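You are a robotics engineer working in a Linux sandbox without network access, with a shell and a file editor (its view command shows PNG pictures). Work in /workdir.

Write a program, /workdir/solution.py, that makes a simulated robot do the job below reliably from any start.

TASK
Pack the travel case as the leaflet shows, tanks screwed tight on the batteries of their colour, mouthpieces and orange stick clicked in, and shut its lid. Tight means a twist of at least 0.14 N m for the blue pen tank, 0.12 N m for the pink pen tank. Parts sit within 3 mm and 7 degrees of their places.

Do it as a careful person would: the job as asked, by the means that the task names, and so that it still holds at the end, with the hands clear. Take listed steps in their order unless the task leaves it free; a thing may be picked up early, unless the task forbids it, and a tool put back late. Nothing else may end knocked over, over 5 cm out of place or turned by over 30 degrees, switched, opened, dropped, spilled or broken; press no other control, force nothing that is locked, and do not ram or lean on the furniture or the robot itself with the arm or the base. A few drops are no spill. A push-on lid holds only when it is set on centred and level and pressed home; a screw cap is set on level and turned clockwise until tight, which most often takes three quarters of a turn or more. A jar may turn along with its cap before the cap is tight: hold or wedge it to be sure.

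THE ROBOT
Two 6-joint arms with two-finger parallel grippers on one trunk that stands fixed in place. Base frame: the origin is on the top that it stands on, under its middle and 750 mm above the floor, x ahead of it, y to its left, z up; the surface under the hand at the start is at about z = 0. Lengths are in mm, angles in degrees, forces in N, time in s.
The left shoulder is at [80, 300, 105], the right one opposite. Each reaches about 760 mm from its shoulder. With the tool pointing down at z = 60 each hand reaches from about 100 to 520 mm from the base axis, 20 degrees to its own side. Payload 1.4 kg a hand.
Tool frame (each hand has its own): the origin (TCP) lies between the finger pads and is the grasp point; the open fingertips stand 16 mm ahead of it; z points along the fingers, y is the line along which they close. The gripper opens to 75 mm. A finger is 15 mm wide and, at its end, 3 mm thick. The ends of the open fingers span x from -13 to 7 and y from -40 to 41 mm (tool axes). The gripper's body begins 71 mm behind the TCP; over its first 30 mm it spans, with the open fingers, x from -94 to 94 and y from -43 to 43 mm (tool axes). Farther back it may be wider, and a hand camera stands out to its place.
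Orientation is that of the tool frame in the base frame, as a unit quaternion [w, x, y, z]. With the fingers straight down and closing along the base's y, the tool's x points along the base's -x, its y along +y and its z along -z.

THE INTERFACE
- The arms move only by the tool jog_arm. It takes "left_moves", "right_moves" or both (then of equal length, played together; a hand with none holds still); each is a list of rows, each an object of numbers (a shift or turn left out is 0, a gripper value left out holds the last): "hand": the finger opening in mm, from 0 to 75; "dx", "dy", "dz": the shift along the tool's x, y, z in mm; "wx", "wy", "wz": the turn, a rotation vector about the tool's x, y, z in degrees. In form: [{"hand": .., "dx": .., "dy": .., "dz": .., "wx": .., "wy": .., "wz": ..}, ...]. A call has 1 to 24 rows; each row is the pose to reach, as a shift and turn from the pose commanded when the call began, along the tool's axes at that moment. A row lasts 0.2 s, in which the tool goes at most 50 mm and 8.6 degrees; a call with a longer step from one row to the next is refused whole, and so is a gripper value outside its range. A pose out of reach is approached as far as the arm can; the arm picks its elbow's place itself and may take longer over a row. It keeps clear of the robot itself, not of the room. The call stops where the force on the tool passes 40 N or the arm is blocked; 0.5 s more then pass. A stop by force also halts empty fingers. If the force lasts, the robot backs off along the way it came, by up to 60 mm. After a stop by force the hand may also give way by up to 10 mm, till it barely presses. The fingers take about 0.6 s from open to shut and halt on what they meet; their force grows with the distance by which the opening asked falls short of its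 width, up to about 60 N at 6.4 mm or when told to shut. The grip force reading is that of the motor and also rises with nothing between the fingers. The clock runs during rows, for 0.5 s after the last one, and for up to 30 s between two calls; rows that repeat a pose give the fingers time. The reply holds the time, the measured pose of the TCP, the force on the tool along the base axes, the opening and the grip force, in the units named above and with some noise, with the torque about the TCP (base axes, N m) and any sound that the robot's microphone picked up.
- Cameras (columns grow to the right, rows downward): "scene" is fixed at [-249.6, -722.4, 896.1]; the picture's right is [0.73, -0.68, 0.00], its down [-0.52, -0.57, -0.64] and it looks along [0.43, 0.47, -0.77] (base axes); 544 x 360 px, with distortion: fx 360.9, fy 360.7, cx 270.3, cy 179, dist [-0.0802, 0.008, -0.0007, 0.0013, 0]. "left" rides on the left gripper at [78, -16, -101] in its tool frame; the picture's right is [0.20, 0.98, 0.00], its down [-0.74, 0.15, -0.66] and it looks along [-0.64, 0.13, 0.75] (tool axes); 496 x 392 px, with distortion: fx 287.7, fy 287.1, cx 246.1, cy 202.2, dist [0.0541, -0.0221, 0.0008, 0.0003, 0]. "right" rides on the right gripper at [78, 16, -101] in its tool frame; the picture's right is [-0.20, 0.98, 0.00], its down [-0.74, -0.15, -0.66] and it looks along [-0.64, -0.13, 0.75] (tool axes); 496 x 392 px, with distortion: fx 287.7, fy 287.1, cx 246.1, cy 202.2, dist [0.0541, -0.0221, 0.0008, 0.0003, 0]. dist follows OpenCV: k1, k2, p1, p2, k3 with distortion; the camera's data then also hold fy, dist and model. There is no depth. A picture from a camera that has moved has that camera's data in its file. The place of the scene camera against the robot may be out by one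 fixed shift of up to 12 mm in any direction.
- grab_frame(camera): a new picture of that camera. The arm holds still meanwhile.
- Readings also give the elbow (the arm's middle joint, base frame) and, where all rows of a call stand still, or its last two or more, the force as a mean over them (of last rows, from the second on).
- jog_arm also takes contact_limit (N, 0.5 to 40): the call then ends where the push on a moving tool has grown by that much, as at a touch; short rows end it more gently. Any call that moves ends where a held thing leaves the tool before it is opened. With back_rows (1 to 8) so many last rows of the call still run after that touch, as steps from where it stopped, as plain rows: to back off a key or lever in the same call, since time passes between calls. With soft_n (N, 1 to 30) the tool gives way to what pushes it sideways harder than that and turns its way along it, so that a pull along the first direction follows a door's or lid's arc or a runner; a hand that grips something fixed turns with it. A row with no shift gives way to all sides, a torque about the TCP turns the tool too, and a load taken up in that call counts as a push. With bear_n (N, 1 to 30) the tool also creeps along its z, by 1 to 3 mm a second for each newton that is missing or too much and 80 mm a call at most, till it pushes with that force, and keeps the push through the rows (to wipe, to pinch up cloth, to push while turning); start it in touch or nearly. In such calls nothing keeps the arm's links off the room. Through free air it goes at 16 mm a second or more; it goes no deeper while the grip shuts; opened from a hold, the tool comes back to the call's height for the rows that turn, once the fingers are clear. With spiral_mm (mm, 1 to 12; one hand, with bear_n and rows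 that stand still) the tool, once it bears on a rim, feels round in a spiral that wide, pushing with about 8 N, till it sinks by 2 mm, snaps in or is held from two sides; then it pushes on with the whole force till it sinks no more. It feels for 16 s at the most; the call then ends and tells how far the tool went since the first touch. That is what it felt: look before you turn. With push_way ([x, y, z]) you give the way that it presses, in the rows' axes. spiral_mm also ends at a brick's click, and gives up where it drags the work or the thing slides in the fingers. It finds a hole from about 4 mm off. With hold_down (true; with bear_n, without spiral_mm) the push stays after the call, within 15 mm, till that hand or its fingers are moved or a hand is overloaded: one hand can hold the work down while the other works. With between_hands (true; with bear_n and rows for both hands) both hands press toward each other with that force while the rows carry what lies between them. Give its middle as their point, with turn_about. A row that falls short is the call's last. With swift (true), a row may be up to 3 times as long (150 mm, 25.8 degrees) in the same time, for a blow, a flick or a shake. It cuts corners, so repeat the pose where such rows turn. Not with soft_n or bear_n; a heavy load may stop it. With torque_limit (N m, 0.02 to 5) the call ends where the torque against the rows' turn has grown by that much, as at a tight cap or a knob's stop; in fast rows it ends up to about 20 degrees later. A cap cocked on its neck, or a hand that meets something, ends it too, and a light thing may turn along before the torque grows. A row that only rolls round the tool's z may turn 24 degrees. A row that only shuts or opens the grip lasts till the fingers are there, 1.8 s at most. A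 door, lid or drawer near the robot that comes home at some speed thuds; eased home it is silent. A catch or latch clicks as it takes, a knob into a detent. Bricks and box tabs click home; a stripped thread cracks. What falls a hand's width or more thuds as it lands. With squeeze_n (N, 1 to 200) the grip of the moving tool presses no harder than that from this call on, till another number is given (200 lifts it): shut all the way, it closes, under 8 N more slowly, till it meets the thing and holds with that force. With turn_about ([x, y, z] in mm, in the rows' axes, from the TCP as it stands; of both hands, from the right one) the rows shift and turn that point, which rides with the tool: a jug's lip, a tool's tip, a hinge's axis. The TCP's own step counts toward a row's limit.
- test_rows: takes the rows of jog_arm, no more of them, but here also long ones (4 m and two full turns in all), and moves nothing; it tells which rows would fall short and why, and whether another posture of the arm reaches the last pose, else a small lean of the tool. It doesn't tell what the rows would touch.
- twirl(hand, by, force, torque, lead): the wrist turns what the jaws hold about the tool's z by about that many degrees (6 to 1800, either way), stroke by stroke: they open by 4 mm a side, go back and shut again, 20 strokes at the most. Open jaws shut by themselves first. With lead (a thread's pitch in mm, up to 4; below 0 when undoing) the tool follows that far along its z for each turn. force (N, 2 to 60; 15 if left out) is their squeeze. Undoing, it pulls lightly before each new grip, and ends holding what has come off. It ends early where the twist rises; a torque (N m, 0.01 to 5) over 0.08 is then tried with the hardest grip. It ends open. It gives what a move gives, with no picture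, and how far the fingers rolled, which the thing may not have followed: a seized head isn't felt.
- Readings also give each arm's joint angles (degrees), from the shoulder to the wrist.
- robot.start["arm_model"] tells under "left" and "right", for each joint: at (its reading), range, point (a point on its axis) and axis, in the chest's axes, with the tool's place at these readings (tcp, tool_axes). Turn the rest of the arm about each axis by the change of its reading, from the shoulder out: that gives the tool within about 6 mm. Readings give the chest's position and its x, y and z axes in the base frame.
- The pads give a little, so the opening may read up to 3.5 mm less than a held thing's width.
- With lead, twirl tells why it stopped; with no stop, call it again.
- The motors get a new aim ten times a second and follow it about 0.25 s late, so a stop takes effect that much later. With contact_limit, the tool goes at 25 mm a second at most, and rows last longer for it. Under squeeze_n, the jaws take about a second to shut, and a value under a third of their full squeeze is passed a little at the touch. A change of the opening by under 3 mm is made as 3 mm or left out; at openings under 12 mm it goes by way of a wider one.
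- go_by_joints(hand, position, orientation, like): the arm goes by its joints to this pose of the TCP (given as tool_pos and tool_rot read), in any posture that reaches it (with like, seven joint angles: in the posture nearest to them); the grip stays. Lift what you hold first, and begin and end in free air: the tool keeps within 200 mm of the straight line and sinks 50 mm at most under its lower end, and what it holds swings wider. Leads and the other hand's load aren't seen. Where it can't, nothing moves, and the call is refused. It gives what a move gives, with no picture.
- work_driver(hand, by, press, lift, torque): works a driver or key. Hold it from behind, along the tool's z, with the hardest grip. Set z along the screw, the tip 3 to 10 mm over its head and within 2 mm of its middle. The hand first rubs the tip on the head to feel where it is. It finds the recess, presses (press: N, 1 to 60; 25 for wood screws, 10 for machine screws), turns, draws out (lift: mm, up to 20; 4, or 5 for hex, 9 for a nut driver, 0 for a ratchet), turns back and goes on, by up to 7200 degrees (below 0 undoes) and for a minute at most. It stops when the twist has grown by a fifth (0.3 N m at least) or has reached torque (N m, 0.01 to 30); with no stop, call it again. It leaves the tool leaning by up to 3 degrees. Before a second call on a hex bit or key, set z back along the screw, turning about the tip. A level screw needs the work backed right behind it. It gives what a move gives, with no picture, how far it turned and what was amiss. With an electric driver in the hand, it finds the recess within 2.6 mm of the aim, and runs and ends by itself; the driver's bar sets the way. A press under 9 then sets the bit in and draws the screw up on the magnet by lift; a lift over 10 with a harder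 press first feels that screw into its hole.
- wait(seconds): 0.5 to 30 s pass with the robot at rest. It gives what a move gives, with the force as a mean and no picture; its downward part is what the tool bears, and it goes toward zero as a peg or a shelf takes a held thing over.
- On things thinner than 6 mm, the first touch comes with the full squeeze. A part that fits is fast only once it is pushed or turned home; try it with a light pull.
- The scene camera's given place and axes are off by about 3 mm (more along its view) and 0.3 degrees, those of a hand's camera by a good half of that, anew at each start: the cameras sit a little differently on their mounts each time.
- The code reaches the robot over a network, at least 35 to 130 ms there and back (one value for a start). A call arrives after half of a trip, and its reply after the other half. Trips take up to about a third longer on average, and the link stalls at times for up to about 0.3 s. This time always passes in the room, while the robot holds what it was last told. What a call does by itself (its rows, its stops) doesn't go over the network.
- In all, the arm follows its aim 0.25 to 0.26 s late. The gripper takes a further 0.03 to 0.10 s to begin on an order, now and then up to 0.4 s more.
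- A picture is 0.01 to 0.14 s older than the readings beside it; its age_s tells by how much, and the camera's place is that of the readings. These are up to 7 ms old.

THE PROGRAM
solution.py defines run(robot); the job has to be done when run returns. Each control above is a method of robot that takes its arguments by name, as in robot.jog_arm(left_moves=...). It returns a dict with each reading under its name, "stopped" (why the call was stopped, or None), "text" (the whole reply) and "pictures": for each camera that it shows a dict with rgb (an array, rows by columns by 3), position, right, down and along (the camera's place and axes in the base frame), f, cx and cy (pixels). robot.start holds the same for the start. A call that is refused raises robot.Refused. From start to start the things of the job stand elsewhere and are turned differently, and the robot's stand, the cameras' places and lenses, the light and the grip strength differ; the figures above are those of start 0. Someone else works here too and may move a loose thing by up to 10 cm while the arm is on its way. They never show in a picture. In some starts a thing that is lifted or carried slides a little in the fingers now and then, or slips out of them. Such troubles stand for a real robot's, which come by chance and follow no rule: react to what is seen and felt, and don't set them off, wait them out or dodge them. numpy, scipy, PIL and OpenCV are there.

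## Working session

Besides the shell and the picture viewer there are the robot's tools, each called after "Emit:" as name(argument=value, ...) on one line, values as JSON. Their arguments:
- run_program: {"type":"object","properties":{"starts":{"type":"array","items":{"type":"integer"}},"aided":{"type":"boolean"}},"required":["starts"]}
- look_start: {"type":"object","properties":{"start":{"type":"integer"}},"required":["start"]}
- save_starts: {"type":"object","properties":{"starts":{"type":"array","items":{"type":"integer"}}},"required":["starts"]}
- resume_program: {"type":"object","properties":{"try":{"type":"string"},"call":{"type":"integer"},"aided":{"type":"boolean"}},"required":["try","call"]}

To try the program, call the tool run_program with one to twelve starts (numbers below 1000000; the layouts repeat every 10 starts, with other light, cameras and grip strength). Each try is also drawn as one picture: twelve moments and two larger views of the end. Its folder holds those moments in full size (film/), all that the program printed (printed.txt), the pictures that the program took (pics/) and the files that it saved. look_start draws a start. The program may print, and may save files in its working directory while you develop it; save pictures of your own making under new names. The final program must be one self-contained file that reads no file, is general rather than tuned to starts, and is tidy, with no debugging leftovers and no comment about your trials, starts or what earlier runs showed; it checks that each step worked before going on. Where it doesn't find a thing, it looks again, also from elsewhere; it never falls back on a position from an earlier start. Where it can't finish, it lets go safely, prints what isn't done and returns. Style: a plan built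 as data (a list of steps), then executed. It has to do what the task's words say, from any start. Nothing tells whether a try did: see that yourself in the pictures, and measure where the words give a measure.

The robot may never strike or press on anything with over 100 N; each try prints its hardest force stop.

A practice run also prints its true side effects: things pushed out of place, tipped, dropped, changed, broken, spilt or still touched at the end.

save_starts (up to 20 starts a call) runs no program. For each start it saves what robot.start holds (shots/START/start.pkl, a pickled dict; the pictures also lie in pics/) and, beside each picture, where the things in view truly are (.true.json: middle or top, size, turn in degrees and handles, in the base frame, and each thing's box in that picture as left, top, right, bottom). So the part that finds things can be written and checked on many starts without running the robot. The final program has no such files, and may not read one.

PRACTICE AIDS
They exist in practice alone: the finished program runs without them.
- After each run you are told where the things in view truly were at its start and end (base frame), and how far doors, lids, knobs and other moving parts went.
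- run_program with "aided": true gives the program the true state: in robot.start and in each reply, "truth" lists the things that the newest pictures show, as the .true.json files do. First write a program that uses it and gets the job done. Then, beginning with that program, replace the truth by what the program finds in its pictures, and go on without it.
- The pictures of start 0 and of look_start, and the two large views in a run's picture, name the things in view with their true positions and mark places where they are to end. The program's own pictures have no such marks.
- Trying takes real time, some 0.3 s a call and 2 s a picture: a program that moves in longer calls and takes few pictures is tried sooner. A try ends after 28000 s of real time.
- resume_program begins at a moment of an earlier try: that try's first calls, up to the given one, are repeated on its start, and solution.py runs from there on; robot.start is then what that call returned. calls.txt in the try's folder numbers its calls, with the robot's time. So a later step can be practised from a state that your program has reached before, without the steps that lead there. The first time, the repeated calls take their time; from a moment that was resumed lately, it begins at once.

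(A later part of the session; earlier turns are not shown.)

View /workdir/v/b.png

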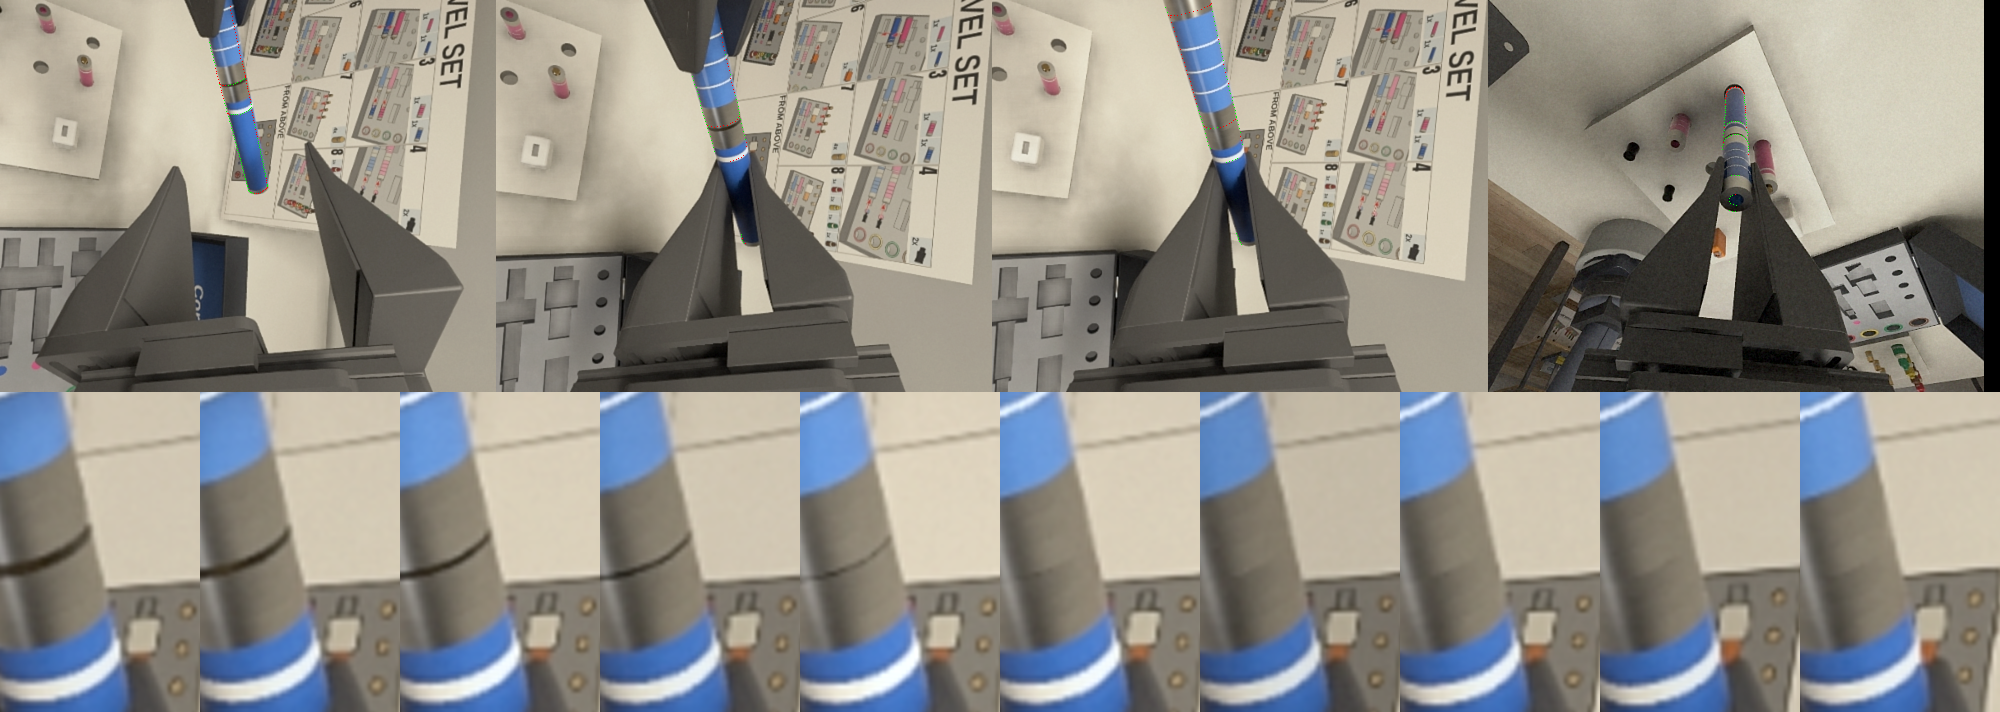

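```bash
cd /workdir && wc -l src/*.py exp/*.py && cat mk.sh
```

```text
  158 src/a_kin.py
  163 src/b_vis.py
  170 src/c_shapes.py
  133 src/d_things.py
   58 src/e_search.py
   83 src/f_belief.py
  263 src/g_world.py
  169 src/h_arm.py
  116 src/i_find.py
  173 src/j_hands.py
   34 src/x_bot.py
   33 exp/e1.py
   26 exp/e2.py
   18 exp/e3.py
    5 exp/e4.py
   39 exp/e5.py
   16 exp/e6.py
   38 exp/e7.py
   45 exp/e8.py
   28 exp/e9.py
 1768 total
#!/bin/bash
# mk.sh [exp file]: build xl.py (for analysis) and solution.py (experiment)
cat src/[a-w]_*.py src/x_bot.py > xl.py
[ -n "$1" ] && cat xl.py $1 > solution.py
true
```

```bash
cd /workdir && cat src/a_kin.py src/c_shapes.py src/d_things.py
```

```text
import math

import cv2
import numpy as np
from scipy.spatial import ConvexHull
from scipy.spatial.transform import Rotation

# ---------------------------------------------------------------- geometry

X, Y, Z = np.eye(3)


def vec(*a):
    return np.array(a, float)


def unit(v):
    return np.asarray(v, float) / np.linalg.norm(v)


def turn(w):
    """Rotation matrix of a rotation vector in degrees."""
    return cv2.Rodrigues(np.radians(np.asarray(w, float)))[0]


def turn_of(R):
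    """Rotation vector, in degrees, of a rotation matrix."""
    return np.degrees(Rotation.from_matrix(R).as_rotvec())


def frame(p=(0, 0, 0), R=None):
    T = np.eye(4)
    T[:3, 3] = p
    if R is not None:
        T[:3, :3] = R
    return T


def spin(axis, deg):
    """Turn about X, Y or Z; one for each angle, if there are many."""
    k, a = int(np.argmax(axis)), np.radians(deg)
    i, j = (k + 1) % 3, (k + 2) % 3
    T = np.zeros(np.shape(a) + (4, 4))
    T[..., k, k] = T[..., 3, 3] = 1
    T[..., i, i] = T[..., j, j] = np.cos(a)
    T[..., j, i], T[..., i, j] = np.sin(a), -np.sin(a)
    return T


def shift(x=0.0, y=0.0, z=0.0):
    return frame((x, y, z))


def inv(T):
    return frame(-T[:3, :3].T @ T[:3, 3], T[:3, :3].T)


def apply(T, pts):
    pts = np.asarray(pts, float)
    return pts @ np.swapaxes(T[..., :3, :3], -1, -2) + (T[..., None, :3, 3] if T.ndim > 2 else T[:3, 3])


def twist(v):
    return frame(v[:3], turn(v[3:6]))


def twist_of(T):
    return np.r_[T[:3, 3], turn_of(T[:3, :3])]


def blend(A, B, f):
    return A @ twist(twist_of(inv(A) @ B) * f)


def wrap(deg):
    return (deg + 180.0) % 360.0 - 180.0


def yaw_of(T):
    return math.degrees(math.atan2(T[1, 0], T[0, 0]))


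def pointing(p, yaw=0.0, pitch=0.0, roll=0.0):
    """Tool pose: fingers down, leaned forward by pitch, headed by yaw, rolled about themselves."""
    return frame(p) @ spin(Z, yaw) @ spin(Y, 180 - pitch) @ spin(Z, roll)


# ---------------------------------------------------------------- arm model

SIDE = {"left": 1.0, "right": -1.0}
OTHER = {"left": "right", "right": "left"}
JOINT_REACH = vec(5, 6, 6, 4, 3, 2)
JOINT_LOW = vec(-148, -88, 2, -88, 2, -118)
JOINT_HIGH = vec(173, 118, 175, 88, 178, 118)
UPPER_ARM, FOREARM, WRIST = 264.0, (-60.0, 245.0), 74.0
HAND = vec(44.0, 0.0, 166.0)
MOUNT = {hand: shift(77.7, -16.1 * s, -100.7) @ spin(Z, 168.3 * s) @ spin(Y, 41.03) @ spin(Z, -90) for hand, s in SIDE.items()}
LINK_WEIGHTS = ((1, 13, (0, 0, 132)), (2, 10, (-50, 0, 120)), (3, 4.5, (-20, 0, 60)), (4, 4, (0, 0, 10)), (5, 7, (0, 0, 70)))


def links(hand, q):
    """Frames of the six links and, last, of the tool."""
    s, q = SIDE[hand], np.transpose(q)
    steps = [shift(60, 300 * s, 105) @ spin(Z, -s * q[0]),
             shift(20) @ spin(Y, q[1]),
             shift(z=UPPER_ARM) @ spin(Y, q[2]),
             shift(FOREARM[0], 0, FOREARM[1]) @ spin(Y, q[3]),
             shift(z=WRIST) @ spin(X, -s * (q[4] - 90)),
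             spin(Z, -s * q[5]),
             frame(HAND)]
    out = [steps[0]]
    for step in steps[1:]:
        out.append(out[-1] @ step)
    return out


def forward(hand, q):
    return links(hand, q)[-1]


def weight_torques(hand, q):
    """What the arm's own weight asks of each joint, roughly, in N m."""
    s, L = SIDE[hand], links(hand, q)
    axes = [-s * L[0][..., :3, 2], L[1][..., :3, 1], L[2][..., :3, 1], L[3][..., :3, 1], -s * L[4][..., :3, 0], -s * L[5][..., :3, 2]]
    torques = np.zeros(np.shape(q))
    for k, weight, centre in LINK_WEIGHTS:
        at = (L[k] @ np.r_[centre, 1])[..., :3]
        for j in range(1, k + 1):
            arm = at - L[j][..., :3, 3]
            torques[..., j] += weight * (axes[j][..., 1] * arm[..., 0] - axes[j][..., 0] * arm[..., 1]) / 1000
    return torques


def inverse(hand, T):
    """Joint angles for a tool pose, or None if it is too far; the joints' ranges aren't applied."""
    s = SIDE[hand]
    w = apply(T, -HAND) - vec(60, 300 * s, 105)
    heading = math.degrees(math.atan2(w[1], w[0]))
    R = turn(-Z * heading) @ T[:3, :3]
    lean = math.degrees(math.atan2(R[0, 2], R[2, 2]))
    lean = (lean + 45) % 360 - 45
    side = math.degrees(math.asin(np.clip(-R[1, 2], -1, 1)))
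    roll = math.degrees(math.atan2(R[1, 0], R[1, 1]))
    r = math.hypot(w[0], w[1]) - 20 - WRIST * math.sin(math.radians(lean))
    h = w[2] - WRIST * math.cos(math.radians(lean))
    fore = math.hypot(*FOREARM)
    c = (r * r + h * h - UPPER_ARM ** 2 - fore ** 2) / (2 * UPPER_ARM * fore)
    if abs(c) > 1:
        return None
    bend = math.acos(c)
    q2 = math.degrees(math.atan2(r, h) - math.atan2(fore * math.sin(bend), UPPER_ARM + fore * math.cos(bend)))
    q3 = math.degrees(bend - math.atan2(*FOREARM))
    return vec(-s * heading, q2, q3, lean - q2 - q3, 90 - s * side, -s * roll)


def joint_room(q):
    """Degrees left to the nearest joint stop."""
    return -999.0 if q is None else float(min((q - JOINT_LOW).min(), (JOINT_HIGH - q).min()))


# ---------------------------------------------------------------- shapes

class Solid:
    """A convex body, kept as its corners and its bounding planes."""

    def __init__(self, corners, planes=None):
        self.corners = np.asarray(corners, float)
        if planes is None:
            planes = np.unique(ConvexHull(self.corners).equations.round(5), axis=0)
        self.planes = planes

    def at(self, T):
        normals = self.planes[:, :3] @ T[:3, :3].T
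        return Solid(apply(T, self.corners), np.c_[normals, self.planes[:, 3] - normals @ T[:3, 3]])

    def gap(self, pts):
        """A lower bound of the distance to each point; below zero inside."""
        return (pts @ self.planes[:, :3].T + self.planes[:, 3]).max(-1)

    def hides(self, pts, eye, grow):
        near = pts @ self.planes[:, :3].T + self.planes[:, 3] - grow
        far = self.planes[:, :3] @ eye + self.planes[:, 3] - grow
        cut = near / np.where(np.abs(near - far) < 1e-9, 1e-9, near - far)
        enter = np.where(near > 0, cut, 0).max(1)
        leave = np.where(far > 0, cut, 1).min(1)
        return (enter < leave) & ~((near > 0) & (far > 0)).any(1)


def box(x, y, z):
    return Solid([(a, b, c) for a in x for b in y for c in z])


def drum(z0, z1, r0, r1):
    a = np.arange(12) * np.pi / 6
    return Solid(np.vstack([np.c_[r * np.cos(a), r * np.sin(a), 0 * a + z] for r, z in ((r0, z0), (r1, z1))]))


def unhidden(E, eye, solids, grow):
    for solid in solids:
        E = E[~solid.hides(E[:, :3], eye, grow)]
    return E


NO_EDGES = np.zeros((0, 12))
ANY, LIGHTER = vec(0, 0, 0), vec(1, 1, 1)


class Round:
    """A turned part along its z: sections (z0, z1, r0, r1, change at its outline), lines round it, and a bore on top."""

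    def __init__(self, sections, spots, lines=(), bore=None):
        self.sections, self.spots, self.lines, self.bore = sections, spots, lines, bore
        self.length = sections[-1][1]
        self.solids = [drum(*s[:4]) for s in sections]
        profile = [(0, 0, None)]
        for z0, z1, r0, r1, change in sections:
            profile += [(r0, z0, change)] * (abs(r0 - profile[-1][0]) > 0.5) + [(r1, z1, change)]
        profile.append((0, self.length, None))
        normals = [unit((b[1] - a[1], a[0] - b[0])) for a, b in zip(profile, profile[1:])]
        self.corners = [(r, z, change, m, n) for (r, z, change), m, n in zip(profile[1:], normals, normals[1:])
                        if change is not None and m[0] * n[1] - m[1] * n[0] > 0.05]

    def outline(self, eye):
        far, way = max(math.hypot(eye[0], eye[1]), 1e-6), math.atan2(eye[1], eye[0])
        found, step = [NO_EDGES], 1.2 * np.linalg.norm(eye) / far

        def ring(r, z):
            E = round_edge(z * Z, r, ANY, round(5 * r))
            return E, np.c_[E[:, 6:9] @ eye - r, np.full(len(E), eye[2] - z)]

        for z0, z1, r0, r1, change in self.sections:
            tangent = (r0 + (r1 - r0) / (z1 - z0) * (eye[2] - z0)) / far
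            if change is not None and abs(tangent) < 0.95 and z1 - z0 > 1.5 * step:
                for a in (way - math.acos(tangent), way + math.acos(tangent)):
                    out = vec(math.cos(a), math.sin(a), 0)
                    found.append(straight_edge(r0 * out + z0 * Z, r1 * out + z1 * Z, out, change, step, step / 2))
        for r, z, change, m, n in self.corners:
            E, sight = ring(r, z)
            E[:, 6:9], E[:, 9:] = E[:, 6:9] * (m + n)[0] + Z * (m + n)[1], change
            found.append(E[(sight @ m > 0) != (sight @ n > 0)])
        for z, r, change in self.lines:
            E, sight = ring(r, z)
            E[:, 6:9], E[:, 9:] = Z, change
            found.append(E[sight[:, 0] > 0.3 * np.linalg.norm(sight, axis=1)])
        if self.bore and eye[2] > self.length:
            found.append(round_edge(self.length * Z, self.bore, ANY, 14))
        return unhidden(np.vstack(found), eye, self.solids, -0.25)


def slab_outline(eye, half_x, half_y, z0, z1, change, bevel=0.0, step=1.5):
    """The edges of an upright box that stand against what lies behind it."""
    half, middle = vec(half_x, half_y, (z1 - z0) / 2), Z * (z0 + z1) / 2
    found = [NO_EDGES]
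    for k in range(3):
        i, j = (k + 1) % 3, (k + 2) % 3
        for a in (-1, 1):
            for b in (-1, 1):
                if (a * (eye - middle)[i] > half[i]) == (b * (eye - middle)[j] > half[j]):
                    continue
                along, corner = np.eye(3)[k], np.eye(3)[i] * a + np.eye(3)[j] * b
                centre = middle + corner * (half - bevel)
                out = unit(np.cross(along, eye - centre))
                out = out if out @ corner > 0 else -out
                run = along * (half[k] - bevel)
                found.append(straight_edge(centre + out * bevel - run, centre + out * bevel + run, out, change, step))
    return np.vstack(found)


def rim_edges(corners, z, change, step=2.5):
    """The sides of a flat outline whose corners run counter-clockwise."""
    pts = [vec(x, y, z) for x, y in corners]
    return np.vstack([straight_edge(a, b, np.cross(unit(b - a), Z), change, step)
                      for a, b in zip(pts, pts[1:] + pts[:1]) if np.linalg.norm(b - a) > 2.4])


def oblong(x, y, half_x, half_y):
    return [(x - half_x, y - half_y), (x + half_x, y - half_y), (x + half_x, y + half_y), (x - half_x, y + half_y)]


class Block:
    """A square part along its z: boxes (half x, half y, z0, z1, bevel, change at its outline), and a slot on top."""

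    def __init__(self, boxes, spots, slot=None):
        self.boxes, self.spots, self.slot = boxes, spots, slot
        self.length = boxes[-1][3]
        self.solids = [box((-x, x), (-y, y), (z0, z1)) for x, y, z0, z1, _, _ in boxes]

    def outline(self, eye):
        found = [NO_EDGES]
        for i, (x, y, z0, z1, bevel, change) in enumerate(self.boxes):
            if change is not None:
                E = slab_outline(eye, x, y, z0, z1, change, bevel)
                found.append(unhidden(E, eye, self.solids[:i] + self.solids[i + 1:], 0.3))
        if self.slot and eye[2] > self.length:
            found.append(rim_edges(oblong(0, 0, *self.slot), self.length, LIGHTER, 1.2))
        return np.vstack(found)


# ---------------------------------------------------------------- the hand as its own camera sees it

def finger_solids(opening):
    found = []
    for s in (-1, 1):
        def corners(*pts):
            return Solid([(x, s * (opening / 2 + t), z) for x, t, z in pts])
        kink = [(5.9, 0, -11), (5.9, 7.5, -11), (-31, 0, -11), (-31, 7.5, -11)]
        found += [corners((5.5, 0, 16.3), (5.5, 2.9, 16.3), (-7.5, 0, 16), (-7.5, 2.5, 16), *kink),
                  corners((6, 1, -56), (6, 26, -56), (-72, 1, -56), (-72, 26, -56), *kink)]
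    return found


def finger_edges(opening, eye):
    found = []
    for s in (-1, 1):
        def side(a, b, outward, step, trim):
            a, b = (vec(x, s * (opening / 2 + t), z) for x, t, z in (a, b))
            found.append(straight_edge(a, b, outward, LIGHTER, step, trim))
        tip_in, tip_out, kink, heel = (5.52, 0.08, 16.26), (5.52, 2.87, 16.26), (5.85, 7.48, -11.22), (-7.72, -0.32, 14.65)
        side(tip_out, kink, s * Y, 3, 3)
        side(kink, (5.74, 21.31, -44), s * Y, 2.2, 4)
        side(tip_in, tip_out, Z, 0.9, 0.85)
        if opening / 2 - s * eye[1] > 6:
            side(tip_in, heel, -s * Y, 2.2, 2.6)
            side(heel, (-51.91, 2.36, -35), -s * Y, 4, 8)
    return np.vstack(found)


RAIL = box((-95, 10), (-90, 90), (-76, -53))


# ---------------------------------------------------------------- the things of the job

# The way each colour leans from grey, in the logarithms of red, green and blue.
HUE = {"blue": vec(-.17, -.06, .23), "pink": vec(.24, -.21, -.03), "orange": vec(.44, -.01, -.43),
       "green": vec(-.27, .27, 0), "yellow": vec(.3, .18, -.48), "brown": vec(.2, -.02, -.18),
       "red": vec(.54, -.28, -.26), "brass": vec(.24, .07, -.31), "lining": vec(-.37, -.05, .42)}
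# How the colour changes from a part to what lies behind it.
AWAY = {"blue": vec(1, .8, .3), "pink": vec(.2, 1, .6), "orange": vec(-.1, .6, 1), "green": vec(1, .2, .6),
        "yellow": vec(-.2, 0, 1), "brown": vec(.6, .9, 1), "red": vec(0, 1, 1), "brass": vec(-.3, .1, 1)}

FOAM_TOP = 22.0
RINGS = {"brown": 54, "green": 18, "yellow": -18, "red": -54}
RING_X = 88
COIL_HOLES = [(x, 58) for x in (-88, -56, -24, 8)]
PEN_SLOTS = {"pink": -23, "blue": -55}
LID_OPEN, LID_DEPTH = 112.0, 34.0


def on_axis(colour, *heights):
    return [(z * Z, colour) for z in heights]


def battery(colour):
    return Round([(0, 55.6, 6.65, 6.65, AWAY[colour]), (55.6, 70, 6.9, 6.9, ANY), (70, 74, 3, 3, AWAY["brass"])],
                 on_axis(colour, 28, 46), lines=[(55.6, 6.9, AWAY[colour])])


def tank(colour):
    return Round([(0, 8, 6.9, 6.9, ANY), (8, 36.7, 6.55, 6.55, AWAY[colour]), (36.7, 45, 6.9, 6.9, ANY)],
                 on_axis(colour, 22), lines=[(36.7, 6.9, AWAY[colour])], bore=2.95)


def refill(colour):
    return Round([(0, 19, 9.5, 9.5, AWAY[colour]), (19, 29, 9.5, 9.5, None), (29, 40, 7.2, 7.2, AWAY[colour]),
                  (40, 46, 3.5, 3.5, None)], on_axis(colour, 12, 38))


MOUTHPIECE = Round([(0, 6, 3, 3, LIGHTER), (6, 13, 4.6, 4, LIGHTER), (13, 20, 4, 4.3, LIGHTER)], on_axis("black", 13))
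COIL = Round([(0, 24, 5.35, 5.35, AWAY["brass"]), (24, 26, 5.35, 3, AWAY["brass"])], on_axis("brass", 18))
CAR_PLUG = Round([(0, 3, 2.5, 2.5, None), (3, 10, 6, 9.4, LIGHTER), (10, 37.6, 9.4, 9.4, LIGHTER), (37.6, 49.4, 10.3, 10.3, ANY)],
                 on_axis("black", 12, 30), lines=[(37.6, 10.3, LIGHTER)])
WALL_PLUG = Block([(7.5, 3, 0, 16, 0, None), (14.6, 10.6, 16, 46, 2, ANY)], [], slot=(6.1, 2.4))
STICK = Block([(6, 2.3, 0, 8, 0, ANY), (8.6, 4.6, 8, 38, 1, AWAY["orange"])], on_axis("orange", 16, 30))


class Holder:
    ground = (0, 0), (100, 75)

    def __init__(self, top, sockets):
        self.top, self.spots = top, []
        self.solids = [box((-100, 100), (-75, 75), (0, top))]
        self.rim = np.vstack([rim_edges(oblong(0, 0, 100, 75), top, ANY, 3.5)]
                             + [round_edge((x, y, top), r, LIGHTER, round(3 * r)) for x, y, r in sockets])

    def outline(self, eye):
        return self.rim


class Case:
    ground = (0, 45), (112.5, 125)

    def __init__(self):
        self.top = FOAM_TOP
        self.solids = [box((-112.5, 112.5), (-80, 80), (0, FOAM_TOP))]
        self.marks = np.vstack(
            [round_edge((RING_X, y, FOAM_TOP), 13.5, AWAY[c] - 0.3, 32) for c, y in RINGS.items()]
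            + [round_edge((43, y, FOAM_TOP), 5, AWAY[c] - 0.3, 14) for c, y in PEN_SLOTS.items()]
            + [round_edge((x, y, FOAM_TOP), 6.05, LIGHTER, 20) for x, y in COIL_HOLES]
            + [rim_edges(oblong(0, 0, 109.3, 76.9), FOAM_TOP, -LIGHTER, 4.5)])
        plug = [(-101, 9), (-84.6, 9), (-84.6, 15.5), (-53.3, 15.5), (-53.3, 9.75), (-21.4, 9.75)]
        pens = [(-68, -73), (-42, -73)]
        for y in sorted(PEN_SLOTS.values()):
            side = [(-42, 7.53), (16.5, 7.53), (16.5, 5.3), (30.7, 5.3)]
            pens += [(x, y - w) for x, w in side] + [(x, y + w) for x, w in side[::-1]]
        pens += [(-42, -5), (-68, -5)]
        for y in sorted(PEN_SLOTS.values())[::-1]:
            pens += [(-68, y + 7.53), (-101, y + 7.53), (-101, y - 7.53), (-68, y - 7.53)]
        pockets = oblong(25, 18, 26, 11), [(x, 18 - w) for x, w in plug] + [(x, 18 + w) for x, w in plug[::-1]], pens
        self.rims = np.vstack([rim_edges(p, FOAM_TOP, LIGHTER) for p in pockets])
        self.spots = ([(vec(RING_X, y + side, FOAM_TOP), c) for c, y in RINGS.items() for side in (-11.5, 11.5)]
                      + [(vec(x, y, FOAM_TOP), "foam") for x in (-95, -40, 25, 62) for y in (-70, -39, 0, 41, 68)]
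                      + [(vec(x, y, 12), "black") for x in (-113, 113) for y in (-60, 0, 60)]
                      + [(vec(x, y, 12), "black") for x in (-80, 0, 80) for y in (-81, 84)]
                      + [(vec(x, y, 0), "white") for x in (-135, 135) for y in (-95, -30)])

    def outline(self, eye):
        sight = eye - self.rims[:, :3]
        facing = np.sum(sight * self.rims[:, 6:9], 1) < -0.15 * np.linalg.norm(sight, axis=1)
        return np.vstack([self.marks, self.rims[facing]])


class Lid:
    """In its own frame the hinge is the x axis, and the shut lid lies toward -y."""
    solids = [box((-112.5, 112.5), (-160, 0), (0, LID_DEPTH))]
    spots = [(vec(x, y, LID_DEPTH - 4), "lining") for x in (-75, 0, 75) for y in (-40, -125)]

    @staticmethod
    def hinged(angle):
        return shift(0, 80, FOAM_TOP) @ spin(X, -angle)

    @staticmethod
    def outline(eye):
        return NO_EDGES


class Thing:
    """A shape, and where it is: on the table (no parent), on another thing, or in a hand (the hand's name)."""

    def __init__(self, name, shape, parent=None, local=None):
        self.name, self.shape, self.parent, self.local = name, shape, parent, local
        self.play = (0.3, 0.3, 0.1), (0.5, 0.5, 0.5)


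def catalogue():
    columns, case = (-69, -23, 23, 69), Thing("case", Case())
    stand = Thing("pen parts holder", Holder(20, [(x, y, r) for x in (-70, -20) for y, r in ((45, 7.6), (-2, 7.6), (-50, 3.6))]))
    tray = Thing("refill holder", Holder(14, [(x, y, r) for x in columns for y, r in ((48, 10.1), (-1, 6.1))]))
    things = [case, stand, tray, Thing("lid", Lid, case, Lid.hinged(LID_OPEN)),
              Thing("blue battery", battery("blue"), stand, shift(-70, 45, 4)),
              Thing("pink battery", battery("pink"), stand, shift(-20, 45, 4)),
              Thing("pink tank", tank("pink"), stand, shift(-70, -2, 8)),
              Thing("blue tank", tank("blue"), stand, shift(-20, -2, 8)),
              Thing("blue mouthpiece", MOUTHPIECE, stand, shift(-70, -50, 14)),
              Thing("pink mouthpiece", MOUTHPIECE, stand, shift(-20, -50, 14)),
              Thing("wall plug", WALL_PLUG, stand, shift(55, 35, 4)),
              Thing("stick", STICK, stand, shift(55, -40, 10)),
              Thing("car plug", CAR_PLUG, tray, shift(-25.1, -50, 21) @ spin(Y, 90))]
    for i, (x, colour) in enumerate(zip(columns, ("green", "yellow", "brown", "red"))):
        things += [Thing(f"{colour} refill", refill(colour), tray, shift(x, 48, 4)),
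                   Thing(f"coil {i + 1}", COIL, tray, shift(x, -1, 5))]
    return {thing.name: thing for thing in things}
```

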